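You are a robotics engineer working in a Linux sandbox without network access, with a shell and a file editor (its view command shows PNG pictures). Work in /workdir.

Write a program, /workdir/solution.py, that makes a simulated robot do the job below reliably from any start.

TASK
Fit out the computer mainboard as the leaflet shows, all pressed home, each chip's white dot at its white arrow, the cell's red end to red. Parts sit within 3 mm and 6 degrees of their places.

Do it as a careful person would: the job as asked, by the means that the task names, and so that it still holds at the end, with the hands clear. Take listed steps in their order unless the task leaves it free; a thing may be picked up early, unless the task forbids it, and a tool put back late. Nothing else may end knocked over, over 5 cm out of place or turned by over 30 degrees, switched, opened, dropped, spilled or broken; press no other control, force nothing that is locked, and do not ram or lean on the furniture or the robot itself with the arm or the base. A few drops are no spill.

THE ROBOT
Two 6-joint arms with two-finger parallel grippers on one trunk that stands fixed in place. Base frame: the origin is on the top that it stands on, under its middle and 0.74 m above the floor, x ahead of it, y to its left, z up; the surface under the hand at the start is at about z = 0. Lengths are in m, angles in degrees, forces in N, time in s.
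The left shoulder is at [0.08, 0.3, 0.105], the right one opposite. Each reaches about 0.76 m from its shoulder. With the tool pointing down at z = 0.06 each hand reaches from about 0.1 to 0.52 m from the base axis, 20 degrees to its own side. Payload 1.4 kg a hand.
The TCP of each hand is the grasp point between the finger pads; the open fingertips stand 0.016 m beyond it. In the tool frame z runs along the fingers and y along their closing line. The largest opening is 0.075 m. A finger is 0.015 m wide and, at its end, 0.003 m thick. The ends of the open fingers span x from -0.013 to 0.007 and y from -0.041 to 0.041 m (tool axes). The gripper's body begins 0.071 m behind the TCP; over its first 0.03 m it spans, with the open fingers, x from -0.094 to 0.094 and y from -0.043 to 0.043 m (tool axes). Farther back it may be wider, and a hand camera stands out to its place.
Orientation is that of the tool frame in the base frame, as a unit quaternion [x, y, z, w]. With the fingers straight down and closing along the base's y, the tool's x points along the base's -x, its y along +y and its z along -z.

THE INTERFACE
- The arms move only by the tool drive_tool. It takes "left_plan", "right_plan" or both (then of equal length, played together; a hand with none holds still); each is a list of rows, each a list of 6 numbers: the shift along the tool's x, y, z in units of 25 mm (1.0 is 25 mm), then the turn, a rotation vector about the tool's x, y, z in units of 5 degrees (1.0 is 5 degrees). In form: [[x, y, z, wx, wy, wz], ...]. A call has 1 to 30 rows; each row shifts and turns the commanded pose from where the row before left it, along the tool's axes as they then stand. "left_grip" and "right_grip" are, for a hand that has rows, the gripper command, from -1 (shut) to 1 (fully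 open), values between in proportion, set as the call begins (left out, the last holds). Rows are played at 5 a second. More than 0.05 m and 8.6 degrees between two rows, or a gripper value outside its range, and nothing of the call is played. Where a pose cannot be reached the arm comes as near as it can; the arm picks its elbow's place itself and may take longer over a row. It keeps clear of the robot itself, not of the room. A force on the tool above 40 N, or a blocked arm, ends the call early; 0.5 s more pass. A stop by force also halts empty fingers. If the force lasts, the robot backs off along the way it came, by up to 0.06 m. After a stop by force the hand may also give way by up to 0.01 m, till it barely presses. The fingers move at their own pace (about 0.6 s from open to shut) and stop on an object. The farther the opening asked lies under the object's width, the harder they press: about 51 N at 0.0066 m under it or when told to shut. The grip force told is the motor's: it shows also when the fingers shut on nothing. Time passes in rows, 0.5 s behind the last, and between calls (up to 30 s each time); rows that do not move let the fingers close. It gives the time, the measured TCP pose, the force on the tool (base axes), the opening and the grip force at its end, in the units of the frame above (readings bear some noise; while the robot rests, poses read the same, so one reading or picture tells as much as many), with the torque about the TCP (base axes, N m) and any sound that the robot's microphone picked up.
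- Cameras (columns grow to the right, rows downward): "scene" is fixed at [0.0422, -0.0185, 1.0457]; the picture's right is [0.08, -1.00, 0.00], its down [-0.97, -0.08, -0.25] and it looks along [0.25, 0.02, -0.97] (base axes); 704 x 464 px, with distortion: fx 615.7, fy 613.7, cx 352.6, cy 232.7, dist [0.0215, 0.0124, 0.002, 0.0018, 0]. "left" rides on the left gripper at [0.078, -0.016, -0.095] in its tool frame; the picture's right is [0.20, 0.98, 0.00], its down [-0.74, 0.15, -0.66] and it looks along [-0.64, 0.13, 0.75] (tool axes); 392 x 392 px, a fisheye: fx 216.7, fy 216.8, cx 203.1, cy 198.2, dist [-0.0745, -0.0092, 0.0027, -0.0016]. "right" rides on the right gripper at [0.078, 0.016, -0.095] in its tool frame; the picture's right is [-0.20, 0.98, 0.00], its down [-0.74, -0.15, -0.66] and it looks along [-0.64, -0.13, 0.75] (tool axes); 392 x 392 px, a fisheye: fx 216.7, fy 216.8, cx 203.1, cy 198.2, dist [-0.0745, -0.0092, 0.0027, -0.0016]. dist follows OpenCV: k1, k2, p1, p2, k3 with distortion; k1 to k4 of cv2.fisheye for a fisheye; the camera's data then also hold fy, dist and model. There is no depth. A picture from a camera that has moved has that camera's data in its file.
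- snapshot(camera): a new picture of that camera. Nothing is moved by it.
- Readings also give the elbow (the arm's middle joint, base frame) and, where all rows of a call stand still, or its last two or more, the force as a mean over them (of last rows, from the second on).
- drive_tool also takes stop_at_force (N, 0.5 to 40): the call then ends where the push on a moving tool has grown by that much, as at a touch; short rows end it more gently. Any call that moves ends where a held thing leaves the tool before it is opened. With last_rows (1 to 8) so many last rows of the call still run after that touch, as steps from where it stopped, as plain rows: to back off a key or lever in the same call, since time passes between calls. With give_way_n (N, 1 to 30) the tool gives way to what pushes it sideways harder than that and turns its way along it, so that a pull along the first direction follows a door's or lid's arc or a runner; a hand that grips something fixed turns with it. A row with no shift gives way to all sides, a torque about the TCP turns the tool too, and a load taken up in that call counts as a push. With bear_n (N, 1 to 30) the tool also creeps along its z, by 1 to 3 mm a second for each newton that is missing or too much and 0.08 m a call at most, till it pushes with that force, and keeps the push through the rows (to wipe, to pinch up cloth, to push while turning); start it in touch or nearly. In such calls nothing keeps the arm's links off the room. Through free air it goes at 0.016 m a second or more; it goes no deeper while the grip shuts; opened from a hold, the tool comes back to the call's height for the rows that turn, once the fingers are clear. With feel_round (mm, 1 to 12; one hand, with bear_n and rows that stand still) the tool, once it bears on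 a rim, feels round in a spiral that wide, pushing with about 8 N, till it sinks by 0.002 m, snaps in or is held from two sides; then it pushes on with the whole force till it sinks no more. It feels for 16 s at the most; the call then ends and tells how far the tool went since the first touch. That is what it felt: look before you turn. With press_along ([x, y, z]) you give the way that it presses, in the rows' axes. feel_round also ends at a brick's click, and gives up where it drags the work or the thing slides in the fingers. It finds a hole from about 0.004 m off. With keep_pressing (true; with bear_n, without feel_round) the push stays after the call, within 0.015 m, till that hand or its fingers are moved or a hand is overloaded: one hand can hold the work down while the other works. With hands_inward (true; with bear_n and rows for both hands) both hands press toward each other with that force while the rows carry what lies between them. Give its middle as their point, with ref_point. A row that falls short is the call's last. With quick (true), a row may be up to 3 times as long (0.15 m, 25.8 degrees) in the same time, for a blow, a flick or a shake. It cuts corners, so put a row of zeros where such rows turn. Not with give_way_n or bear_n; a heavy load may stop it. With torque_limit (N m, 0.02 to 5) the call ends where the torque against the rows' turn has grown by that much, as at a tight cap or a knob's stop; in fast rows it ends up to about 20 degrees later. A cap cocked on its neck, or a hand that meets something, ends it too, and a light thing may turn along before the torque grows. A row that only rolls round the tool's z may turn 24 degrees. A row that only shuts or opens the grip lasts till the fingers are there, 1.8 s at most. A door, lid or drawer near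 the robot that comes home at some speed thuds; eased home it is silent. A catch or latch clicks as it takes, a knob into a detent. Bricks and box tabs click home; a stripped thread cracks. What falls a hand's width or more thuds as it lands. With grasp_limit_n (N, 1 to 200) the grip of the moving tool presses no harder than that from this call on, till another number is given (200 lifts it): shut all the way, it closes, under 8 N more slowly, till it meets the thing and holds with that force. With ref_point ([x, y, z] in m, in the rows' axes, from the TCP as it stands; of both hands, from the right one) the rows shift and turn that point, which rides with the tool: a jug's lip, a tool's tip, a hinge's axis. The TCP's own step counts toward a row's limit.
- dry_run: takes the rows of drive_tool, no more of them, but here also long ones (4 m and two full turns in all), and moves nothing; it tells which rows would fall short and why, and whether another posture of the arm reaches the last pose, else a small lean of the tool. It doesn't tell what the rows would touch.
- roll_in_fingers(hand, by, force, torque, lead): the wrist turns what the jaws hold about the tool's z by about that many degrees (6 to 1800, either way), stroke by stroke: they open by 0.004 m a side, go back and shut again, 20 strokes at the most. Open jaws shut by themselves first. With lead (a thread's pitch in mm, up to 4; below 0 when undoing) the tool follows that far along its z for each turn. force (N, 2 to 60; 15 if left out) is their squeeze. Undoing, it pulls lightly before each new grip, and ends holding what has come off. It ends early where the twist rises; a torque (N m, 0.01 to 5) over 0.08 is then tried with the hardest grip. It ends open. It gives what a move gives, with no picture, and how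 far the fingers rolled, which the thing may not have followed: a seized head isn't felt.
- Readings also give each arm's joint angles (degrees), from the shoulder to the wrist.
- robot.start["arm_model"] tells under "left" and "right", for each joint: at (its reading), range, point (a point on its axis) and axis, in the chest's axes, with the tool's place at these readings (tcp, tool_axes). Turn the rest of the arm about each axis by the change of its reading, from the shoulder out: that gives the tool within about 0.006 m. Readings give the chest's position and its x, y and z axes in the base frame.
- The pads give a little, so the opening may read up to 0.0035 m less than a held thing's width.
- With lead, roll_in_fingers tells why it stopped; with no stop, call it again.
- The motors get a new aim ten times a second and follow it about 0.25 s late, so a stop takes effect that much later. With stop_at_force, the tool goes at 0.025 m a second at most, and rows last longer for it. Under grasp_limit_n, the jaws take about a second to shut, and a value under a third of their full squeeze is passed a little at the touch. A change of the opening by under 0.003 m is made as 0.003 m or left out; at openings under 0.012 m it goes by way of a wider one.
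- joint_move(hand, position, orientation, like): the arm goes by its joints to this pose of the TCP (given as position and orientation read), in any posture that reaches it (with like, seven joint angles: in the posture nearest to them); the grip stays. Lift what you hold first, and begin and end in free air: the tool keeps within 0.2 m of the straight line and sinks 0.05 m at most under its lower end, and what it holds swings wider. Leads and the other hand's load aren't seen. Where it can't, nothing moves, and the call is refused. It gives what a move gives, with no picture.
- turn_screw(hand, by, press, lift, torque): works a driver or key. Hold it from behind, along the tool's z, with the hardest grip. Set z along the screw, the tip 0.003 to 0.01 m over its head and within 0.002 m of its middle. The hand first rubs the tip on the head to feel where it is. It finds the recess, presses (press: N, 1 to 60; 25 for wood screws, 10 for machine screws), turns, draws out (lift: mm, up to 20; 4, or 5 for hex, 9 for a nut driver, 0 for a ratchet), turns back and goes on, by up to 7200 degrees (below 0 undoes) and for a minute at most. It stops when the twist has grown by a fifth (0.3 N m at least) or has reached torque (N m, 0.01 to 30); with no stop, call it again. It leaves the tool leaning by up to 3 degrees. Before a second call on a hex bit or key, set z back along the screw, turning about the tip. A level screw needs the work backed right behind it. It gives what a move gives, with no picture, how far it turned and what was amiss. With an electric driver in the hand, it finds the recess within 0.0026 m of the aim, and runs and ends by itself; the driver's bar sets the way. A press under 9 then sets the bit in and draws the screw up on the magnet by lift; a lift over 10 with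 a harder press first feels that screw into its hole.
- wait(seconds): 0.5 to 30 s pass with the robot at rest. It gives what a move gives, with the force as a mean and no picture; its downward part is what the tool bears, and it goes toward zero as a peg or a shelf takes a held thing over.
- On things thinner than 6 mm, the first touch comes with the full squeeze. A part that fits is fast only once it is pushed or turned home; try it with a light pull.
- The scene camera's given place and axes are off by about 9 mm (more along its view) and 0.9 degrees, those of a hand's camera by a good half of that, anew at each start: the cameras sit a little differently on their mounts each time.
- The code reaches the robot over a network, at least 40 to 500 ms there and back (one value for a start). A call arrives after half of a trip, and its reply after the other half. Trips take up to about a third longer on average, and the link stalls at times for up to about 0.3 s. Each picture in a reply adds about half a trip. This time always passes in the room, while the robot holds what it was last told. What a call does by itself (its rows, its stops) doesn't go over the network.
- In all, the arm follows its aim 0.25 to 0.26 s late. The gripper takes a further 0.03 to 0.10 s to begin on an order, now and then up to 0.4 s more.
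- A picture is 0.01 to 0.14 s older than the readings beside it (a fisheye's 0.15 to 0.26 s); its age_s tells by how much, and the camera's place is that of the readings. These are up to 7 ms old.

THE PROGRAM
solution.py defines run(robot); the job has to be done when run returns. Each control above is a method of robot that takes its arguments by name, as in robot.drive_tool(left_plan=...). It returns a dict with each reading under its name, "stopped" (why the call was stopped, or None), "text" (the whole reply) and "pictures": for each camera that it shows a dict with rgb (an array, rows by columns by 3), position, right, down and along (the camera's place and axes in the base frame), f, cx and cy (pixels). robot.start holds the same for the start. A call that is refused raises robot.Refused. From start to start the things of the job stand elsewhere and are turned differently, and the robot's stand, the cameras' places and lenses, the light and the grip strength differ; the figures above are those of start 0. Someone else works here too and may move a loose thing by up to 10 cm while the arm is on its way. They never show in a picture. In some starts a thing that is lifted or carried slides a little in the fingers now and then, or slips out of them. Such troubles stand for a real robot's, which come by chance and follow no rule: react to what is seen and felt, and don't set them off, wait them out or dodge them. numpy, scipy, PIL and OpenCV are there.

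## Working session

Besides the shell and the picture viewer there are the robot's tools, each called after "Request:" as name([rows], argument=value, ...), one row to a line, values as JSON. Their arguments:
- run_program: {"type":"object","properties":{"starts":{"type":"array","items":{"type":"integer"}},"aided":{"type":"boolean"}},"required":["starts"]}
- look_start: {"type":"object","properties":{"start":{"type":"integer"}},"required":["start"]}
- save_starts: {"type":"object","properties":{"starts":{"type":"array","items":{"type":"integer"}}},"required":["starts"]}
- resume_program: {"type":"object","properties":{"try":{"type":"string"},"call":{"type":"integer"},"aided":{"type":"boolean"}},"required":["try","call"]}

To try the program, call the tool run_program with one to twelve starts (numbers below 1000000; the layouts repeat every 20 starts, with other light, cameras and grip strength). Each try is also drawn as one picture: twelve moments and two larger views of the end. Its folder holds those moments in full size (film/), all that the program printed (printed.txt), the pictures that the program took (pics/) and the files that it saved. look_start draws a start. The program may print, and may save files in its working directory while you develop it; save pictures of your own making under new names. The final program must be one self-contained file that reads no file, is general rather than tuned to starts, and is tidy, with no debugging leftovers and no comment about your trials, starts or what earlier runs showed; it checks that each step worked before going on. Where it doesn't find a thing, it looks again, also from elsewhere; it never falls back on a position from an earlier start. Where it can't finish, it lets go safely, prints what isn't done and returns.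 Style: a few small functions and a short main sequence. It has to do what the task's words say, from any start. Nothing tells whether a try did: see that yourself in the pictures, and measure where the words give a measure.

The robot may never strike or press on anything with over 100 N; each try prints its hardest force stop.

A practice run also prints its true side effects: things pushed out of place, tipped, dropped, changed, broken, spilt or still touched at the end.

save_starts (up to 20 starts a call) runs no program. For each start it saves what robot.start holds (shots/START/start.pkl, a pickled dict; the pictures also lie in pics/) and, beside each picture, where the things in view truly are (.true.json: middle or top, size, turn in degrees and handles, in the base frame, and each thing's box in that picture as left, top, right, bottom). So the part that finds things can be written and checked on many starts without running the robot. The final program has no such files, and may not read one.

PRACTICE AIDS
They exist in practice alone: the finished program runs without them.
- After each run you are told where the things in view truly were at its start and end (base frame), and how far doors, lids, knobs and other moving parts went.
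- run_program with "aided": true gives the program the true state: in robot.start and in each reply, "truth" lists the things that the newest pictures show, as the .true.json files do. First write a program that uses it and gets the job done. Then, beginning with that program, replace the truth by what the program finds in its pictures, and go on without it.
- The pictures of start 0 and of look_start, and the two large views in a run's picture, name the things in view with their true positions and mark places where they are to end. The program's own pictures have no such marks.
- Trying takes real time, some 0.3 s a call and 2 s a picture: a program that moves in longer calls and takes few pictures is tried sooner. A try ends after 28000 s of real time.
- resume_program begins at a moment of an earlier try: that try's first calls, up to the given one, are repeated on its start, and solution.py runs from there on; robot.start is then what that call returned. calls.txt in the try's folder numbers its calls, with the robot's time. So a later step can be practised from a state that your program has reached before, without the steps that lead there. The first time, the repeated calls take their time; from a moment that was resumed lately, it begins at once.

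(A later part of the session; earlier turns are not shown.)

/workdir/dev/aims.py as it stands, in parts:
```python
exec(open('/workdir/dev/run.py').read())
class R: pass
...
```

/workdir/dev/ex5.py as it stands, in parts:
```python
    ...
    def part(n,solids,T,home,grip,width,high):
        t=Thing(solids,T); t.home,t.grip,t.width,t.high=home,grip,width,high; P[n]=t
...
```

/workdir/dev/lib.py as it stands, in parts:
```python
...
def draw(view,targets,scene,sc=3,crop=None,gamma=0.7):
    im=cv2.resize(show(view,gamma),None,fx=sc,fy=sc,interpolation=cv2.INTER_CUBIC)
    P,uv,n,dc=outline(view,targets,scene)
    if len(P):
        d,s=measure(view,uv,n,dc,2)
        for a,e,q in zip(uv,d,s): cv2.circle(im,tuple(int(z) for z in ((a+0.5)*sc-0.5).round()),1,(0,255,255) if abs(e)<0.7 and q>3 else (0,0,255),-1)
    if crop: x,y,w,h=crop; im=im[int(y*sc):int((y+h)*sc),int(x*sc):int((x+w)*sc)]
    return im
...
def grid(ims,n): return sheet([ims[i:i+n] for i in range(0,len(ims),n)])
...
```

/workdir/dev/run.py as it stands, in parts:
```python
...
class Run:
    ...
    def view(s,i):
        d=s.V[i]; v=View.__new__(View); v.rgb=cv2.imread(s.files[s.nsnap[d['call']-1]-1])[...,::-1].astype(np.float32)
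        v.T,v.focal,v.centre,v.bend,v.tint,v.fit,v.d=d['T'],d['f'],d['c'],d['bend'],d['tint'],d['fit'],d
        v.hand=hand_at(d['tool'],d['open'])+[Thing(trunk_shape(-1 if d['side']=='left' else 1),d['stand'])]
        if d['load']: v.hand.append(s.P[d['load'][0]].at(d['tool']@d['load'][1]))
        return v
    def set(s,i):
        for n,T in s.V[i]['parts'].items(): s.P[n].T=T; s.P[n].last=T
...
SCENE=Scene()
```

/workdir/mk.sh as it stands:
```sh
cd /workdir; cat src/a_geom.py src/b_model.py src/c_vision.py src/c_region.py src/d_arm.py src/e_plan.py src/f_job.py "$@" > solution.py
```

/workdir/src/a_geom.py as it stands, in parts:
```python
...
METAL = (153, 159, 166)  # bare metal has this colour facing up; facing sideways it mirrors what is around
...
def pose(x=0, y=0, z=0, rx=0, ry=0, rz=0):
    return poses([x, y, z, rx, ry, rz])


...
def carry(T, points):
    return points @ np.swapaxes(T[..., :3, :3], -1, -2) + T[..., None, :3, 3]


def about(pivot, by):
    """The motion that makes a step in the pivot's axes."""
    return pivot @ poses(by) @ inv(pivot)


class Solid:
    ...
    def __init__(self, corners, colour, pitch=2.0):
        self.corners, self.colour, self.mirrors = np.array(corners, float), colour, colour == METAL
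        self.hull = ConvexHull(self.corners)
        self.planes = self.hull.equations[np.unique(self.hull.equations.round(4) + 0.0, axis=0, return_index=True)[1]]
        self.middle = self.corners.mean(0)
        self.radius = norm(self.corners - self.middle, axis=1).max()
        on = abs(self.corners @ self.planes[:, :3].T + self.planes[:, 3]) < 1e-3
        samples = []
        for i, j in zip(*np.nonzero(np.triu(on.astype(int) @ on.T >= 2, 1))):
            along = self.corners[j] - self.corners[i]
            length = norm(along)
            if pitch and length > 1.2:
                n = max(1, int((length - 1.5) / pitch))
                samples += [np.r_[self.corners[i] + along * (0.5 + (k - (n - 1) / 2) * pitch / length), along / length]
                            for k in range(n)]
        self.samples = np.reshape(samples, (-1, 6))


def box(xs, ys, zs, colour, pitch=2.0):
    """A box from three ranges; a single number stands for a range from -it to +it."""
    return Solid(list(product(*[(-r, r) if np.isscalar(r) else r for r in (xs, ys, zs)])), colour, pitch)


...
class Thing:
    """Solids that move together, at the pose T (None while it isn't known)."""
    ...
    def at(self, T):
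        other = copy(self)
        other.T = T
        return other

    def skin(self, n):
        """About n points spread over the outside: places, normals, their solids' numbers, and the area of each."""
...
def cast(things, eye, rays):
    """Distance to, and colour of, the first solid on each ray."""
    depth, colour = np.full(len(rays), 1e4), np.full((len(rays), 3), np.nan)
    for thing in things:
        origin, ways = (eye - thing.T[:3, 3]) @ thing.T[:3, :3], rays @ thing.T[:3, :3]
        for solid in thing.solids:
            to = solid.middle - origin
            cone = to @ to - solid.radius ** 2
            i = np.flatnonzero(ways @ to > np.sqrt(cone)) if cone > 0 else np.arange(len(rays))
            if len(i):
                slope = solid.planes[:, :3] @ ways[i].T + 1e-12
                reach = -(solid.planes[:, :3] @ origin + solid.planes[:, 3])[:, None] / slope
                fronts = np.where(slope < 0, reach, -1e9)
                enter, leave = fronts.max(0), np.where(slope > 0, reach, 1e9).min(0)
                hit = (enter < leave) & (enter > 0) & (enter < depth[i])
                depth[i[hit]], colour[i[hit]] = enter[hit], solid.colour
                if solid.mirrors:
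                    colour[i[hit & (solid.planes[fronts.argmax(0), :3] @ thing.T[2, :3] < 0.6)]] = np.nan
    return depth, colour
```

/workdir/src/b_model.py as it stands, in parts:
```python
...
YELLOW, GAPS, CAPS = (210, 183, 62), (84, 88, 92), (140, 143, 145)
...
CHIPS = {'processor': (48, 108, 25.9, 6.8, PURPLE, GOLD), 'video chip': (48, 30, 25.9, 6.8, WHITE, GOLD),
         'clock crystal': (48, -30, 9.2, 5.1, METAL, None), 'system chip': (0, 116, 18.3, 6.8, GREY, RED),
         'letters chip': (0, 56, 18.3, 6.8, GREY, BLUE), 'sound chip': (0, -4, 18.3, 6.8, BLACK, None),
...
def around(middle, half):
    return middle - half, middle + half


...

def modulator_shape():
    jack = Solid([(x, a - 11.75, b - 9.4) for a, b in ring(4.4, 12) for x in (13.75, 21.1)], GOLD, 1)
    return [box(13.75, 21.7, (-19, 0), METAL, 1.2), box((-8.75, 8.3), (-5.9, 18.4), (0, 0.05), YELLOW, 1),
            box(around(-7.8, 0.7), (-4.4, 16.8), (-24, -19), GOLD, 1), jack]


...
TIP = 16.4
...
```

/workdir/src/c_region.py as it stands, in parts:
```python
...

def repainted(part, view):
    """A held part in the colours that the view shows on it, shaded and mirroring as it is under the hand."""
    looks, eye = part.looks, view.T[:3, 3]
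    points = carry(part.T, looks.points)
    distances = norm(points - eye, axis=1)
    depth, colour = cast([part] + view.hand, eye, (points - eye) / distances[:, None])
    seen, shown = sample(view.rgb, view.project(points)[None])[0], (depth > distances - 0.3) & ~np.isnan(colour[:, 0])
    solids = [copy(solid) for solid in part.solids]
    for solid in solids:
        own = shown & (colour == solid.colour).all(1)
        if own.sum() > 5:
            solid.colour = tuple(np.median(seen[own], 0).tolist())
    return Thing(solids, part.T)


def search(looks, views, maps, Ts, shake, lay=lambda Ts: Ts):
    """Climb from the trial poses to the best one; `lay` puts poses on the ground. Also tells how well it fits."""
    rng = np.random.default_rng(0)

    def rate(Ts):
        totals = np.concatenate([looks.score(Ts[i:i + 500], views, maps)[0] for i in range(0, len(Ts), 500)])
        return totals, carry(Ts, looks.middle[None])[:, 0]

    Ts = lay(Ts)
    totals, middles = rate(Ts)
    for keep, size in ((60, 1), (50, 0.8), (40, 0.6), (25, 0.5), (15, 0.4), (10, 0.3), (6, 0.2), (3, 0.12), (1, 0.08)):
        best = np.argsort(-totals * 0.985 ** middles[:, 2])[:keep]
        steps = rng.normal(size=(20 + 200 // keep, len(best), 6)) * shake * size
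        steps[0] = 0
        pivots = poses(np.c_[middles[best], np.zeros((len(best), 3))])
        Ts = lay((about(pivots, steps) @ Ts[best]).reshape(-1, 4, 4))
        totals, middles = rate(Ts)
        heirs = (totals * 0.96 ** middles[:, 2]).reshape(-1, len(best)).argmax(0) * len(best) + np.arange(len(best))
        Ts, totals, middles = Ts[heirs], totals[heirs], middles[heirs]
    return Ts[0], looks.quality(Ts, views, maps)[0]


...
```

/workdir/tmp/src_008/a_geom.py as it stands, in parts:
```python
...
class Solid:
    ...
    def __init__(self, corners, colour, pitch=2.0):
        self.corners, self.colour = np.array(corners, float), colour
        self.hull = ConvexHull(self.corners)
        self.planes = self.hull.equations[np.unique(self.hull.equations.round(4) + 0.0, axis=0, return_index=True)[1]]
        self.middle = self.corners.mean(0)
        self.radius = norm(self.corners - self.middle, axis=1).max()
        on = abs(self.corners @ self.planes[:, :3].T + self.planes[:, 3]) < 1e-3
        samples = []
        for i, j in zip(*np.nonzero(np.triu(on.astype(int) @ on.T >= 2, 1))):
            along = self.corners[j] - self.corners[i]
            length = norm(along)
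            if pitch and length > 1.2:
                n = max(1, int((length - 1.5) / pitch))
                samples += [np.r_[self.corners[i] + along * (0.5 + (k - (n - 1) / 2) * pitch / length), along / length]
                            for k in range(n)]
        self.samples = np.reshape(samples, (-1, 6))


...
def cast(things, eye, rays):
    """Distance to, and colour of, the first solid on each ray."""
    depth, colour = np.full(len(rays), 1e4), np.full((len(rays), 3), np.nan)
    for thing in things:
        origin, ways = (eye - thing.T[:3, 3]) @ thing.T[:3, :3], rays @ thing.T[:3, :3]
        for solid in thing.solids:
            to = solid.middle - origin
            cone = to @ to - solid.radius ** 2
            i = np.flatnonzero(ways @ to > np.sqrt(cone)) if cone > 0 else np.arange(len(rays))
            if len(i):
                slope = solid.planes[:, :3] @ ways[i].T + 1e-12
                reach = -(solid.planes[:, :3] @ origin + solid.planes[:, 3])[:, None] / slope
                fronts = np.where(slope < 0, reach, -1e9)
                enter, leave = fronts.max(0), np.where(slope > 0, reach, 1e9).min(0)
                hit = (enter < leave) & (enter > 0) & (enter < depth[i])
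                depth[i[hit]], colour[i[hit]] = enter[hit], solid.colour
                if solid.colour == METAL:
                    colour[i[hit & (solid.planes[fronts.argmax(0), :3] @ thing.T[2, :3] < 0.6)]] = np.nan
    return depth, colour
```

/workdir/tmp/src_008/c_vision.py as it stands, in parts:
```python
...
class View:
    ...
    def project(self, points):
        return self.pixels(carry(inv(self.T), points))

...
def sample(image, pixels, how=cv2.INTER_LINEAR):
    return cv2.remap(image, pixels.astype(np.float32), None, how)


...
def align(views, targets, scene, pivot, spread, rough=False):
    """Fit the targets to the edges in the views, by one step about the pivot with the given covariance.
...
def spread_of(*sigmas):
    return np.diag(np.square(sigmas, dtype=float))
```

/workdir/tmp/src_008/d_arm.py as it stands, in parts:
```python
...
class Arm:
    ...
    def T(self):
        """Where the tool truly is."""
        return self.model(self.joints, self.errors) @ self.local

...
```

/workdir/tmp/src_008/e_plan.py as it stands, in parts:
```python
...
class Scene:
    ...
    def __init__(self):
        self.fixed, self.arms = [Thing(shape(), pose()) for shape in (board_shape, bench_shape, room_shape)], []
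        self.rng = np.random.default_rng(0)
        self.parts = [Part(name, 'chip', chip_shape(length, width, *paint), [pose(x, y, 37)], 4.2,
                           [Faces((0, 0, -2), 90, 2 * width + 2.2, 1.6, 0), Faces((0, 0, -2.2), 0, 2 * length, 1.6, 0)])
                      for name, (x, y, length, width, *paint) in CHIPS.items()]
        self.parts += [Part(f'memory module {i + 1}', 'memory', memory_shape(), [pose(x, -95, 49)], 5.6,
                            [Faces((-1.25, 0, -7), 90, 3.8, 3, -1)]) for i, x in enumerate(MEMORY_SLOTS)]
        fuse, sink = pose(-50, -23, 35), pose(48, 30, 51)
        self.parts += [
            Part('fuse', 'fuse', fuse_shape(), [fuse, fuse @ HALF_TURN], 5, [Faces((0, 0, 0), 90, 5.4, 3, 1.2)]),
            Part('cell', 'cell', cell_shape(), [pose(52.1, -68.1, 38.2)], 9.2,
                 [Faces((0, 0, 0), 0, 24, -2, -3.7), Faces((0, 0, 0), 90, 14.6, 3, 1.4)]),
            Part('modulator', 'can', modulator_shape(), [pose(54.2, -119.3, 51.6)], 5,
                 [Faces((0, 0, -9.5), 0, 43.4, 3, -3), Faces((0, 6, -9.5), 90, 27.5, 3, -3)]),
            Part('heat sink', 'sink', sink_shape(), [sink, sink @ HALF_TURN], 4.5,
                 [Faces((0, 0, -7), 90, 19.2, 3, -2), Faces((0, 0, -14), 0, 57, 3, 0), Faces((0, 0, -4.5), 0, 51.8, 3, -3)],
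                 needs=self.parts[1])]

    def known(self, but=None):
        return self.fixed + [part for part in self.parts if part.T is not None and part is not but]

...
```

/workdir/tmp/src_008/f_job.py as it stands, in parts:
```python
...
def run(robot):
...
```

View /workdir/tmp/m.png

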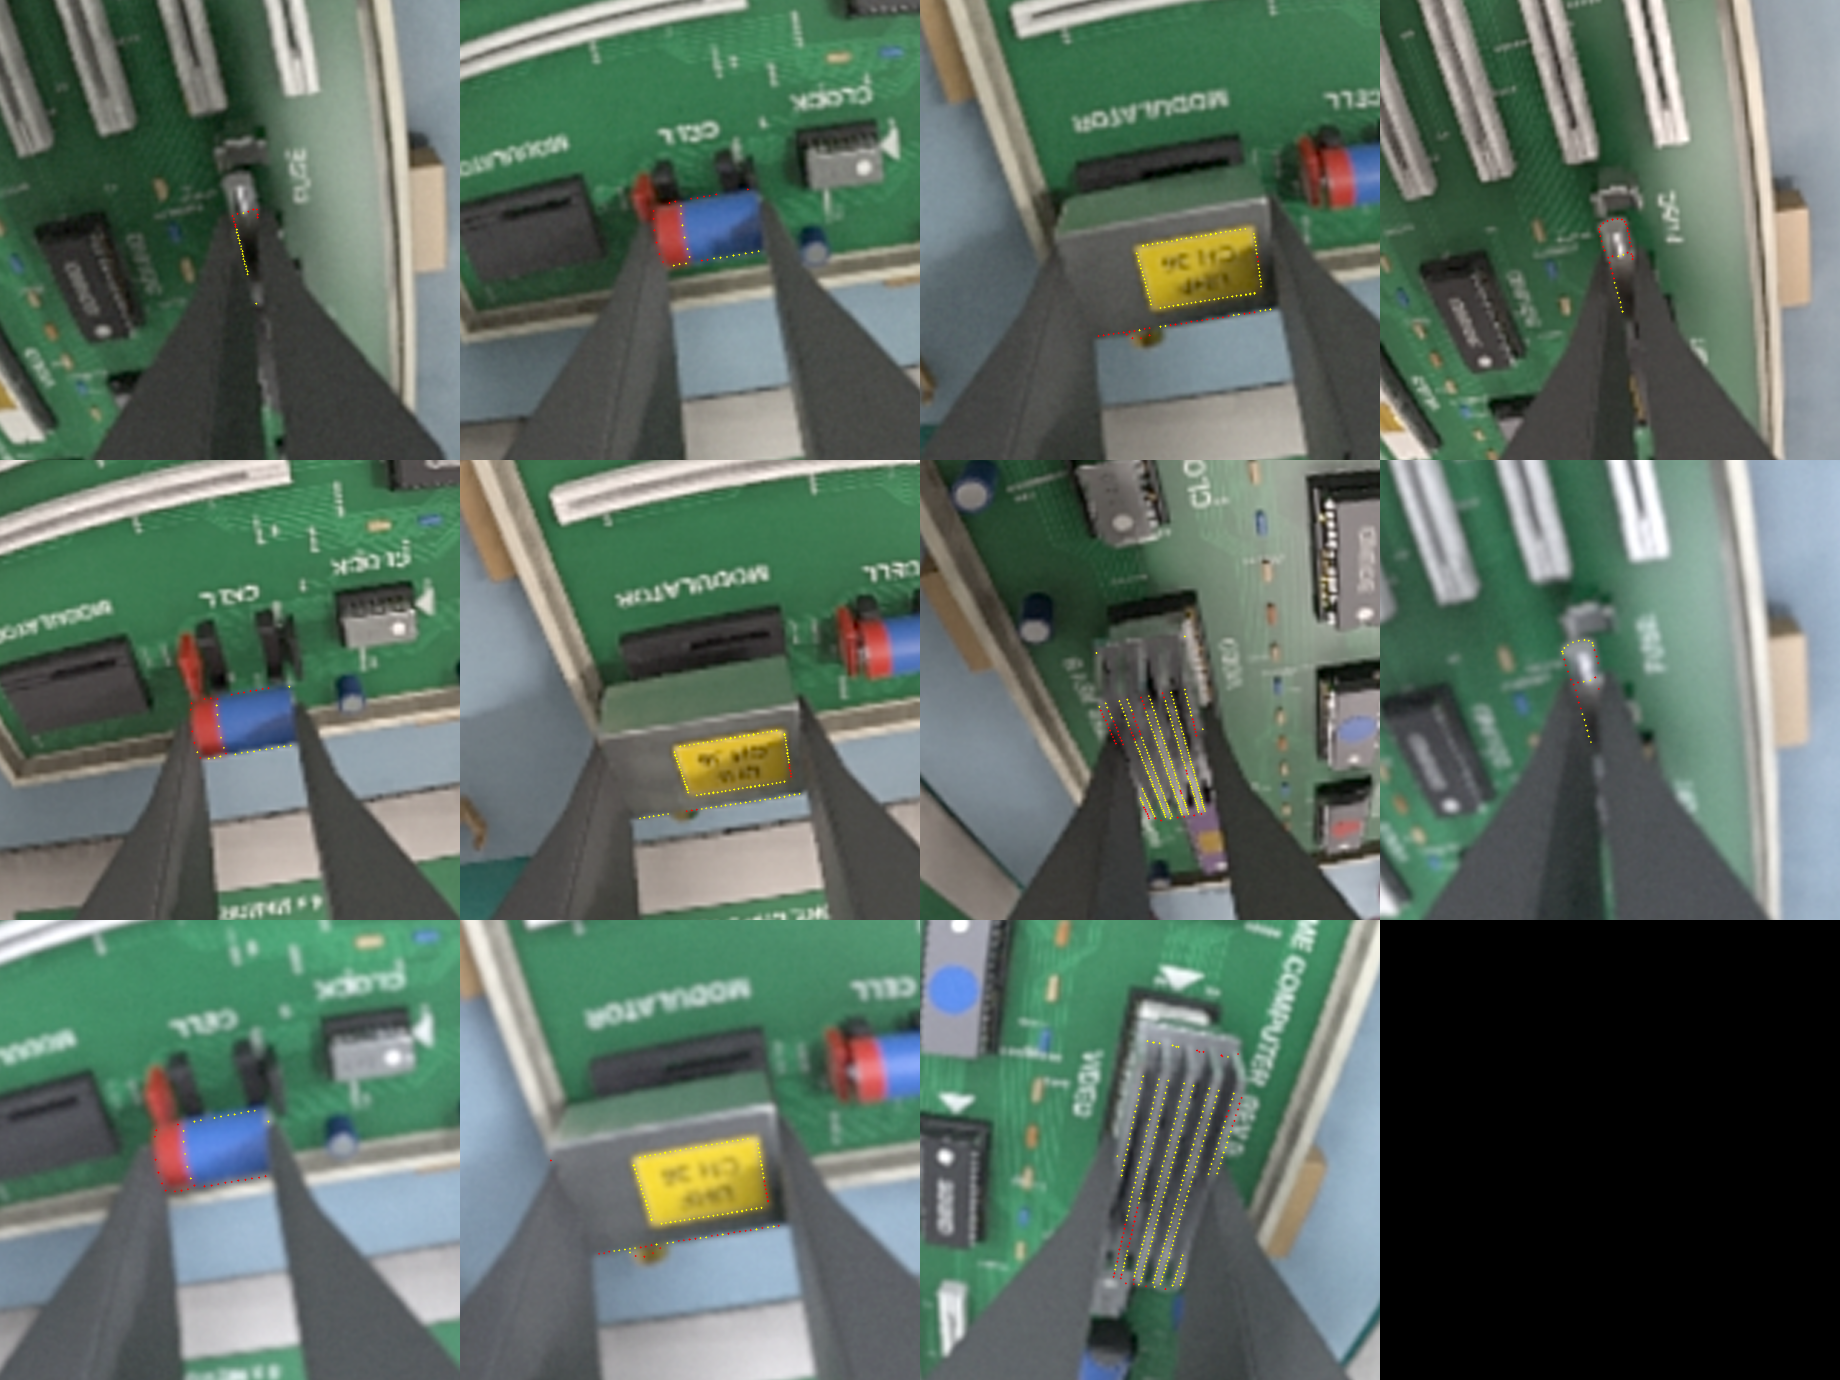

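```bash
cd /workdir && python - <<'E'
s=open('src/a_geom.py').read()
s=s.replace("self.corners, self.colour, self.mirrors = np.array(corners, float), colour, colour == METAL\n","self.corners, self.colour = np.array(corners, float), colour\n")
s=s.replace("if solid.mirrors:","if solid.colour == METAL:")
open('src/a_geom.py','w').write(s)
s=open('src/b_model.py').read()
s=s.replace("return [box(13.75, 21.7, (-19, 0), METAL, 1.2), box((-8.75, 8.3), (-5.9, 18.4), (0, 0.05), YELLOW, 1),\n","return [box(13.74, 21.69, (-19, -0.05), METAL, 1.2), box(13.75, 21.7, (-0.05, 0), METAL, 1.2),\n            box((-8.75, 8.3), (-5.9, 18.4), (0, 0.05), YELLOW, 1), ")
s=s.replace("YELLOW, 1),             box(around(-7.8","YELLOW, 1), box(around(-7.8")
open('src/b_model.py','w').write(s)
s=open('src/c_region.py').read()
a=s.index('def repainted'); b=s.index('def search(')
s=s[:a]+'''def repainted(part, view):
    """A held part with its bare metal in the colours that it mirrors in the view."""
    points, _, owners, _ = part.skin(600)
    points, solids = carry(part.T, points), [copy(solid) for solid in part.solids]
    rays = points - view.T[:3, 3]
    distances = norm(rays, axis=1)
    shown = cast([part] + view.hand, view.T[:3, 3], rays / distances[:, None])[0] > distances - 0.3
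    seen = sample(view.rgb, view.project(points)[None])[0]
    for k, solid in enumerate(solids):
        if solid.colour == METAL and sum(shown & (owners == k)) > 5:
            solid.colour = tuple(np.median(seen[shown & (owners == k)], 0).tolist())
    return Thing(solids, part.T)


'''+s[b:]
open('src/c_region.py','w').write(s)
E
cat > tmp/t1.py <<'E'
exec(open('/workdir/dev/run.py').read())
ims=[]
for name in ('008_start2','008_start4','008_start9'):
    R=Run(name); cnt={}
    for i,d in enumerate(R.V):
        if not d['load']: continue
        n=d['load'][0]; cnt[n]=cnt.get(n,0)+1
        if cnt[n]>(40 if n in('modulator',) else 2 if n in ('heat sink','clock crystal') else 0): continue
        R.set(i); v=R.view(i); *v.hand,load=v.hand; pads=d['tool']@pose(z=TIP-4); out=''
        for L in (repainted(load,v),):
            r=[align([v],[L],SCENE.known()+[L],pads,sp,rough) for sp,rough in ((spread_of(0.7, 0.4, 0.6, 0.4, 1.2, 0.5), False), (spread_of(3, 0.4, 2, 0.4, 6, 0.5), True))]
            pin=lambda T:carry(T,np.array([[-7.8,6.2,-24]]))[0]
            out+=' | '+' '.join('%.2f/%-3d(%4.1f %4.1f %4.1f %4.1f) pin %s'%(a[2],a[3],a[0][0],a[0][1],a[0][2],a[0][4],(pin(about(pads,a[0])@L.T)-pin(L.T)).round(1)) for a in r)
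        print(name[-1],d['call'],'%-9s'%n[:9],out)
        if cnt[n]<=(2 if n=='modulator' else 1):
            L=L.at(about(pads,r[0][0])@L.T); ims.append(cv2.resize(draw(v,[L],SCENE.known()+[L],4,(120,90,160,160)),(460,460)))
cv2.imwrite('tmp/m.png',grid(ims,4))
E
python tmp/t1.py; python dev/presses.py 008_start2 008_start0 | grep -i "modul" | cut -c1-150
```

```text
2 108 clock cry  | 0.62/16 ( 0.0  0.2 -0.1 -0.0) pin [0.2 0.  0. ] 0.88/14 ( 2.8  0.0  0.8  0.6) pin [ 0.   2.5 -1.9]
2 112 clock cry  | 1.00/16 (-0.1  0.2 -0.1 -0.0) pin [ 0.2 -0.   0.1] 0.88/14 ( 2.8  0.0  0.8  0.7) pin [ 0.   2.5 -1.8]
2 1834 modulator  | 0.88/193(-0.9 -0.3 -0.5 -1.3) pin [ 1.2 -0.3  0.4] 0.93/203(-2.0 -0.4  0.4 -2.9) pin [ 2.6 -0.5 -0.8]
2 1838 modulator  | 0.89/195(-0.9 -0.3 -0.5 -1.2) pin [ 1.2 -0.3  0.3] 0.93/204(-2.0 -0.4  0.4 -2.9) pin [ 2.7 -0.5 -0.8]
2 1849 modulator  | 0.85/186(-1.0 -0.3 -0.5 -1.4) pin [ 1.3 -0.3  0.4] 0.87/190(-2.1 -0.4  0.4 -3.0) pin [ 2.8 -0.5 -0.8]
2 1853 modulator  | 0.91/199(-1.0 -0.3 -0.5 -1.3) pin [ 1.3 -0.4  0.3] 0.92/202(-2.0 -0.4  0.3 -3.0) pin [ 2.7 -0.5 -0.8]
2 1861 modulator  | 0.91/199(-1.0 -0.3 -0.6 -1.4) pin [ 1.3 -0.3  0.4] 0.92/201(-2.0 -0.4  0.2 -2.9) pin [ 2.6 -0.4 -0.6]
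2 1865 modulator  | 0.90/198(-1.0 -0.3 -0.5 -1.3) pin [ 1.3 -0.3  0.4] 0.89/196(-1.9 -0.4  0.3 -2.9) pin [ 2.6 -0.5 -0.7]
2 1877 modulator  | 0.89/224(-1.5 -0.4 -0.3 -2.2) pin [ 2.  -0.4  0. ] 0.90/227(-2.3 -0.5  0.6 -3.3) pin [ 3.1 -0.5 -1. ]
2 1879 modulator  | 0.89/194(-1.0 -0.3 -0.6 -1.3) pin [ 1.3 -0.3  0.4] 0.92/202(-2.0 -0.4  0.3 -2.9) pin [ 2.7 -0.5 -0.7]
2 1890 modulator  | 0.91/199(-1.0 -0.3 -0.6 -1.1) pin [ 1.3 -0.3  0.5] 0.90/196(-1.7 -0.4 -0.0 -2.4) pin [ 2.3 -0.4 -0.3]
2 1892 modulator  | 0.91/199(-1.0 -0.3 -0.6 -1.2) pin [ 1.3 -0.3  0.4] 0.92/200(-1.9 -0.4  0.1 -2.5) pin [ 2.5 -0.5 -0.5]
2 1903 modulator  | 0.90/196(-1.1 -0.3 -0.6 -1.1) pin [ 1.3 -0.4  0.4] 0.89/195(-1.9 -0.4  0.2 -2.6) pin [ 2.5 -0.4 -0.5]
2 1907 modulator  | 0.89/194(-1.1 -0.3 -0.6 -1.2) pin [ 1.3 -0.4  0.4] 0.88/192(-1.9 -0.4  0.2 -2.6) pin [ 2.5 -0.5 -0.5]
2 1917 modulator  | 0.75/243(-1.2 -0.4 -0.5 -1.6) pin [ 1.3  1.  -0.2] 0.48/158( 4.5 -0.7 -8.2 -23.4) pin [2.8 1.9 5.3]
2 1967 modulator  | 0.81/204(-0.7 -0.4  0.3 -1.9) pin [ 1.1 -0.4 -0.5] 0.89/225(-1.4 -0.5  1.3 -2.6) pin [ 2.1 -0.5 -1.6]
2 1970 modulator  | 0.86/186(-0.2 -0.3 -0.1 -1.3) pin [ 0.5 -0.3 -0. ] 0.84/183(-1.2 -0.4  0.9 -2.8) pin [ 1.9 -0.4 -1.3]
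2 1980 modulator  | 0.87/189(-0.2 -0.3 -0.0 -1.2) pin [ 0.5 -0.4 -0.1] 0.87/190(-1.3 -0.5  1.0 -2.5) pin [ 1.9 -0.5 -1.4]
2 1984 modulator  | 0.84/183(-0.2 -0.3 -0.1 -1.3) pin [ 0.6 -0.4 -0.1] 0.83/181(-1.4 -0.5  1.2 -2.8) pin [ 2.1 -0.5 -1.5]
2 1991 modulator  | 0.85/185(-0.2 -0.3 -0.0 -1.1) pin [ 0.5 -0.4 -0.1] 0.87/190(-1.3 -0.5  1.1 -2.4) pin [ 1.9 -0.5 -1.4]
2 1993 modulator  | 0.84/211(-0.7 -0.4  0.3 -1.9) pin [ 1.2 -0.4 -0.5] 0.91/229(-1.3 -0.5  1.0 -2.5) pin [ 1.9 -0.5 -1.4]
2 2004 modulator  | 0.92/202(-0.3 -0.4 -0.0 -1.1) pin [ 0.5 -0.4 -0.1] 0.92/201(-1.2 -0.5  1.0 -2.3) pin [ 1.8 -0.5 -1.3]
2 2006 modulator  | 0.93/201(-0.3 -0.4  0.0 -1.1) pin [ 0.5 -0.4 -0.1] 0.93/203(-1.2 -0.5  1.0 -2.3) pin [ 1.8 -0.5 -1.3]
2 2016 modulator  | 0.92/199(-0.2 -0.3 -0.0 -1.1) pin [ 0.5 -0.4 -0.1] 0.92/202(-1.1 -0.5  0.9 -2.2) pin [ 1.7 -0.4 -1.1]
2 2018 modulator  | 0.93/203(-0.3 -0.4  0.0 -1.0) pin [ 0.5 -0.4 -0.1] 0.93/203(-1.3 -0.5  1.1 -2.2) pin [ 1.8 -0.5 -1.4]
2 2034 modulator  | 0.92/201(-0.3 -0.4 -0.0 -1.1) pin [ 0.5 -0.4 -0.1] 0.91/200(-1.2 -0.5  1.0 -2.2) pin [ 1.8 -0.5 -1.3]
2 2038 modulator  | 0.89/193(-0.3 -0.4 -0.0 -1.1) pin [ 0.5 -0.4 -0.1] 0.90/198(-1.3 -0.5  1.1 -2.3) pin [ 1.9 -0.5 -1.3]
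4 111 clock cry  | 1.00/16 ( 0.1  0.0  0.1  0.0) pin [ 0.   0.1 -0.1] 1.00/16 ( 0.2  0.0  0.1  1.0) pin [0.  0.6 0. ]
4 114 clock cry  | 1.00/16 ( 0.0  0.0  0.0  0.0) pin [ 0.  0. -0.] 1.00/16 ( 0.1  0.0  0.0  0.9) pin [0.  0.5 0.1]
4 1656 modulator  | 0.91/223(-0.3 -0.0  0.6 -0.8) pin [ 0.6 -0.1 -0.7] 0.92/228(-1.2 -0.2  1.7 -1.3) pin [ 1.7 -0.2 -1.7]
4 1660 modulator  | 0.88/184(-0.2 -0.0  0.1 -0.5) pin [ 0.3 -0.  -0.1] 0.93/195(-1.5 -0.3  1.5 -1.4) pin [ 2.1 -0.3 -1.5]
4 1694 heat sink  | 0.10/4  ( 0.5 -0.0  0.2 -0.0) pin [ 0.  -0.4 -0.4] 0.24/13 ( 9.4  0.0  1.5 -8.5) pin [-0.  -5.9 -4.6]
4 1697 heat sink  | 0.37/19 ( 0.8  0.2  0.3 -0.5) pin [-0.2 -0.5 -0.6] 0.39/20 ( 0.9  0.2  0.4 -1.4) pin [-0.2 -0.3 -0.8]
9 110 clock cry  | 1.00/16 ( 0.1 -0.0  0.1 -0.0) pin [-0.   0.1 -0.1] 1.00/16 ( 0.1 -0.0  0.1 -0.2) pin [-0.   0.  -0.1]
9 113 clock cry  | 1.00/16 ( 0.0  0.0  0.0 -0.0) pin [ 0.  0. -0.] 1.00/16 ( 0.0  0.0 -0.0 -0.2) pin [ 0. -0. -0.]
9 1723 modulator  | 0.83/228(-0.8 -0.3  0.1 -2.2) pin [ 1.5 -0.3 -0.4] 0.85/232(-1.3 -0.4  0.6 -2.8) pin [ 2.1 -0.4 -1. ]
9 1727 modulator  | 0.90/229(-0.9 -0.3  0.2 -2.3) pin [ 1.6 -0.3 -0.5] 0.91/233(-1.3 -0.4  0.8 -2.8) pin [ 2.2 -0.4 -1.1]
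9 1740 modulator  | 0.86/245(-0.8 -0.3  0.0 -2.2) pin [ 1.4 -0.3 -0.3] 0.86/247(-1.2 -0.4  0.6 -2.8) pin [ 2.1 -0.4 -0.9]
9 1744 modulator  | 0.50/175( 1.9 -0.6  0.6 -0.5) pin [-1.5 -0.5 -1.1] 0.67/225(-1.8 -0.4 -2.4 -21.5) pin [ 8.8 -0.3  0.5]
9 1758 modulator  | 0.26/99 ( 0.1 -0.5 -0.1 -0.1) pin [-0.1 -0.5  0.1] 0.66/235(-1.6 -0.4 -2.6 -21.6) pin [ 8.5 -0.3  0.7]
9 1762 modulator  | 0.25/89 ( 0.1 -0.6 -0.1 -0.1) pin [-0.1 -0.5  0.1] 0.70/280(-1.5 -0.3 -2.8 -21.5) pin [ 8.3 -0.2  0.7]
9 1775 modulator  | 0.24/88 ( 0.0 -0.5 -0.1 -0.1) pin [-0.  -0.5  0. ] 0.68/227(-1.5 -0.3 -2.7 -21.5) pin [ 8.4 -0.2  0.6]
9 1779 modulator  | 0.25/92 ( 0.0 -0.5 -0.0 -0.1) pin [-0.  -0.4  0. ] 0.65/259(-1.8 -0.4 -2.5 -21.9) pin [ 8.8 -0.3  0.5]
9 1792 modulator  | 0.25/90 ( 0.1 -0.5 -0.1 -0.1) pin [-0.1 -0.5  0.1] 0.70/234(-1.6 -0.3 -2.7 -21.7) pin [ 8.5 -0.2  0.6]
9 1796 modulator  | 0.27/100( 0.0 -0.5 -0.0 -0.1) pin [ 0.  -0.4  0. ] 0.73/279(-2.0 -0.4 -2.4 -22.2) pin [ 9.1 -0.3  0.4]
9 1806 modulator  | 0.28/102( 0.1 -0.5 -0.1 -0.1) pin [-0.  -0.5  0. ] 0.67/232(-2.1 -0.4 -2.2 -22.3) pin [ 9.3 -0.3  0.2]
9 1809 modulator  | 0.25/94 ( 0.1 -0.5 -0.1 -0.1) pin [-0.  -0.5  0. ] 0.65/234(-1.8 -0.4 -2.5 -21.7) pin [ 8.7 -0.3  0.5]
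9 1818 modulator  | 0.40/152( 0.9 -0.7  0.2 -0.9) pin [ 0.6 -0.7 -0.4] 0.93/358(-2.9 -0.7 -1.5 -17.9) pin [ 1.5  8.1 -2.6]
9 1847 modulator  | 0.90/247(-0.8 -0.3  0.2 -1.8) pin [ 1.3 -0.3 -0.4] 0.88/242(-1.2 -0.4  0.7 -2.4) pin [ 1.9 -0.4 -1.1]
9 1851 modulator  | 0.89/228(-0.9 -0.3  0.3 -1.9) pin [ 1.5 -0.3 -0.6] 0.93/235(-1.4 -0.4  0.9 -2.4) pin [ 2.1 -0.4 -1.3]
9 1883 heat sink  | 0.50/20 ( 0.6  0.2  0.2  0.4) pin [ 0.2  0.7 -0.2] 0.34/22 (-0.0  0.3 -1.4  7.0) pin [0.3 2.2 0.9]
9 1887 heat sink  | 0.72/33 ( 0.1 -0.0 -0.0  0.0) pin [-0.   0.1  0. ] 0.73/37 ( 2.7 -0.0 -0.4 -0.8) pin [-0.   2.4  0.4]
  modulator      [1831] PICK n7(-1.4 0.4 -1.7) o 43.2
  modulator        [1843] n4(0.1 -0.4 0.9) at(0.8 0.1) 5.4@2 4.3@10 3.0@18 1.8@26 5.2@3
  modulator        [1855] n1(0.3 0.2 -0.7) at(0.3 0.3) 6.0@3 4.5@12 3.2@18 1.9@27 5.3@0
  modulator        [1871] n5(0.3 0.0 1.0) at(0.4 -0.5) 5.2@4 4.0@10 2.5@18 1.3@27 5.2@2
  modulator        [1884] n4(0.1 0.2 0.5) at(-0.2 -0.1) 4.8@0 3.4@10 -1.4@16 -2.4@25 1.1@4
  modulator        [1897] n4(0.2 -0.3 -0.6) at(0.3 -0.2) 5.9@3 4.5@9 3.0@19 1.0@27 5.2@1
  modulator        [1910] n2(0.2 0.4 -0.4) at(0.2 -0.1) 5.3@4 4.4@10 3.0@18 1.7@25 5.2@2
  modulator      [1932] PICK n1(-0.9 -0.1 0.3) o 53.1
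  modulator      [1945] PICK n1(-0.9 -0.1 0.3) o 53.1
  modulator      [1964] PICK n2(-0.5 -0.4 -0.2) o 42.9
  modulator        [1974] n3(0.3 -0.0 -0.1) at(-0.8 -0.0) 3.1@2 0.4@8 -1.0@17 -2.2@25 2.3@3
  modulator        [1985] n0(0.1 0.2 1.0) at(-0.7 0.1) 3.4@1 0.9@8 -0.6@17 -1.8@24 1.5@4
  modulator        [1998] n4(-0.2 0.2 -0.2) at(0.0 0.2) 6.4@2 4.8@13 3.5@20 2.3@26 5.9@2
  modulator        [2010] n3(-0.0 0.0 -0.4) at(0.1 -0.1) 3.7@-0 0.9@8 -0.5@17 -1.9@25 1.6@4
  modulator        [2028] n9(0.4 0.5 0.2) at(0.8 0.3) 6.1@3 4.9@10 3.5@19 1.5@27 5.5@2
  modulator        [2043] n4(-0.1 0.1 0.5) at(-0.4 0.6) 3.3@1 0.1@8 SNAP -1.6@17 0.5@2
  modulator      [1730] PICK n2(0.5 -0.2 0.2) o 43.0
  modulator      [1765] PICK n7(-0.6 -0.2 -1.8) o 43.0
  modulator        [1780] n9(-0.2 -0.3 1.8) at(0.1 0.4) 6.1@4 4.4@11 -1.2@16 -2.2@25 2.6@6
  modulator        [1797] n7(0.2 0.2 -0.3) at(-0.5 -0.2) 2.8@3 0.3@8 -1.2@18 -2.5@24 2.1@2
  modulator        [1810] n2(-0.0 0.2 0.5) at(0.1 0.1) 5.8@1 4.5@10 3.0@15 1.5@26 5.3@-2
  modulator        [1826] n7(-0.1 0.4 0.3) at(0.4 0.2) 3.3@2 0.9@7 -0.6@16 -2.0@23 2.7@2
  modulator        [1836] n1(-0.1 -0.3 -0.9) at(-0.5 -0.7) 2.9@0 0.6@9 -0.9@17 -2.4@24 2.2@2
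  modulator        [1854] n9(0.0 -0.3 -0.0) at(0.3 0.2) 4.4@1 0.2@9 -1.4@17 SNAP -3.5@25 0.0@3
```

View /workdir/tmp/m.png

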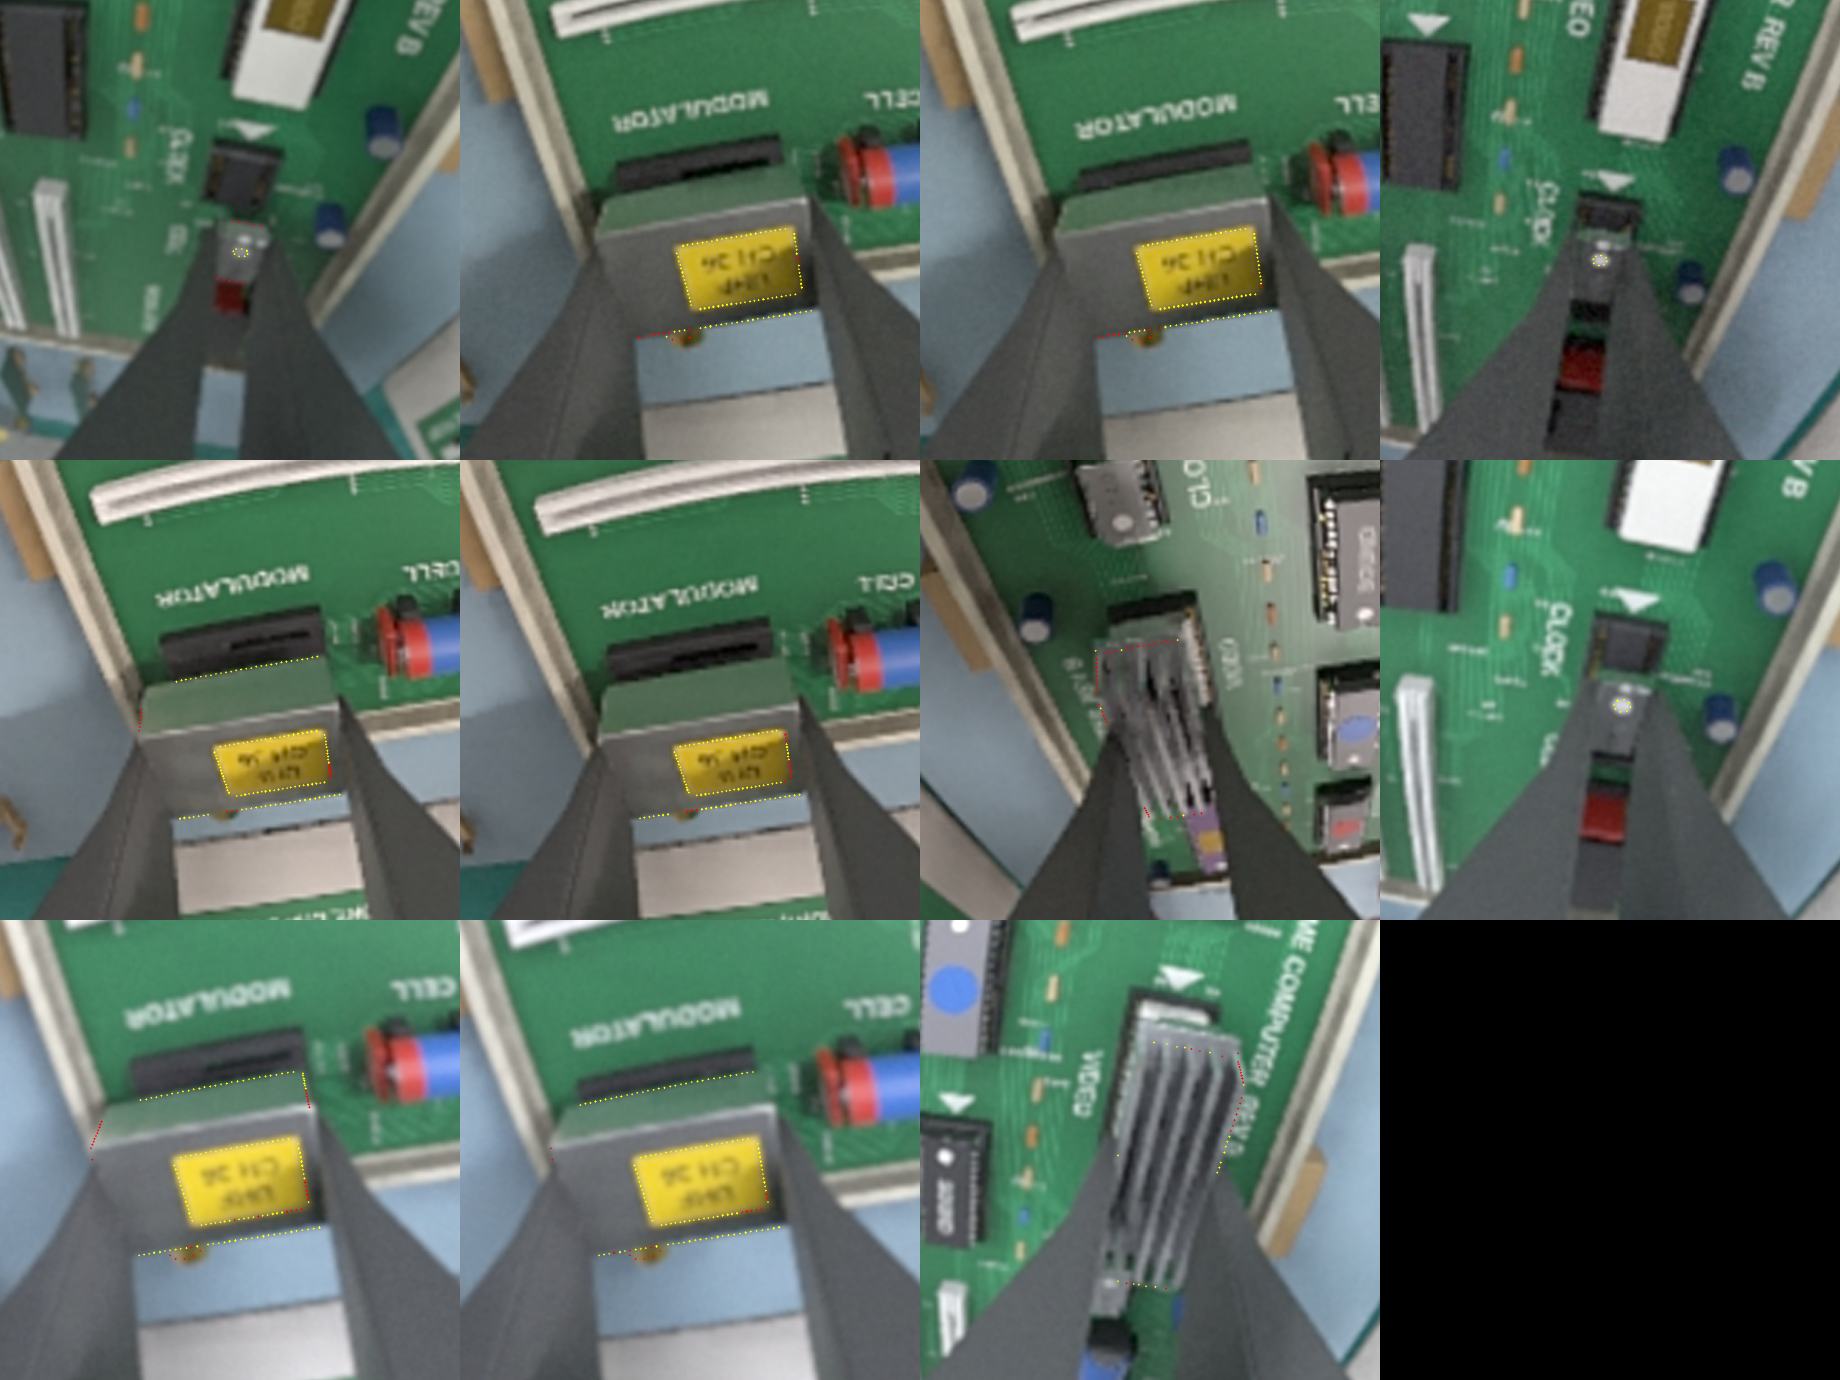

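```bash
cd /workdir && cat dev/probe2.py; head -c 2500 runs/011_start0/printed.txt; ls runs/011_start0; grep -n "TROUBLE" runs/008_start0/trace.txt | grep -v nowhere | tail -12 | cut -c1-200
```

```text
import pickle
def run(robot):
    scene = Scene(); out=[]; rng = np.random.default_rng(1)
    for side,n in (('right',130),('left',40)):
        arm = Arm(robot, side, scene); scene.arms=[arm]; T0=arm.chain(arm.joints)[0]; base=arm.points[0]
        def mk(p):
            r,a,z,yaw,lean=p
            return upright(base[0]+r*np.cos(np.radians(a)),base[1]+r*np.sin(np.radians(a)),z,a+yaw,lean)
        lo,hi=np.array([90,-85,15,-118,-45]),np.array([250,85,110,118,45])
        for k in range(n):
            Ts=[];js=[]
            while not Ts:
                p=rng.uniform(lo,hi); j=arm.joints_for(mk(p),1)
                if j is not None: Ts=[mk(p)];js=[j]
            v=rng.normal(size=5)
            for _ in range(200):
                v=0.7*v+0.7*rng.normal(size=5); q=np.clip(p+v*[10,1,6,3,2.5],lo,hi); j=arm.joints_for(mk(q),1)
                if j is not None: p=q; Ts.append(mk(p)); js.append(j)
                if len(Ts)==28: break
            mid=pose(z=max(0,150-Ts[0][2,3]))@pose(*(Ts[0][:3,3]-base)*[1,1,0]/norm((Ts[0][:3,3]-base)[:2])*(280-norm((Ts[0][:3,3]-base)[:2])))@Ts[0]
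            path=[T0,mid]+Ts
            rows=[(step(A,B)/[25,25,25,5,5,5]).round(6).tolist() for A,B in zip(path,path[1:])]
            try: r=robot.dry_run(**{side+'_plan':rows}); out.append((side,Ts,js,r['text'],{k:v for k,v in r.items() if k not in('pictures','text')}))
            except robot.Refused as e: out.append((side,Ts,js,'REFUSED '+str(e),None))
    pickle.dump(out,open('probe.pkl','wb'))
calls.txt
film
film.png
pics
printed.txt
probe.pkl
solution.py
1698:[1875 3094s] TROUBLE the right arm was stopped (None)
1703:[1877 3097s] TROUBLE the right arm was stopped (None)
2846:[3060 5230s] TROUBLE no way to take hold of it
2848:[3060 5230s] TROUBLE no way to take hold of it
2850:[3060 5230s] TROUBLE no way to take hold of it
2852:[3060 5230s] TROUBLE no way to take hold of it
2854:[3060 5230s] TROUBLE no way to take hold of it
2859:[3063 5241s] TROUBLE the right arm was stopped (None)
2864:[3065 5244s] TROUBLE the right arm was stopped (None)
2869:[3067 5247s] TROUBLE the right arm was stopped (None)
2874:[3069 5250s] TROUBLE the right arm was stopped (None)
2879:[3071 5254s] TROUBLE the right arm was stopped (None)
```

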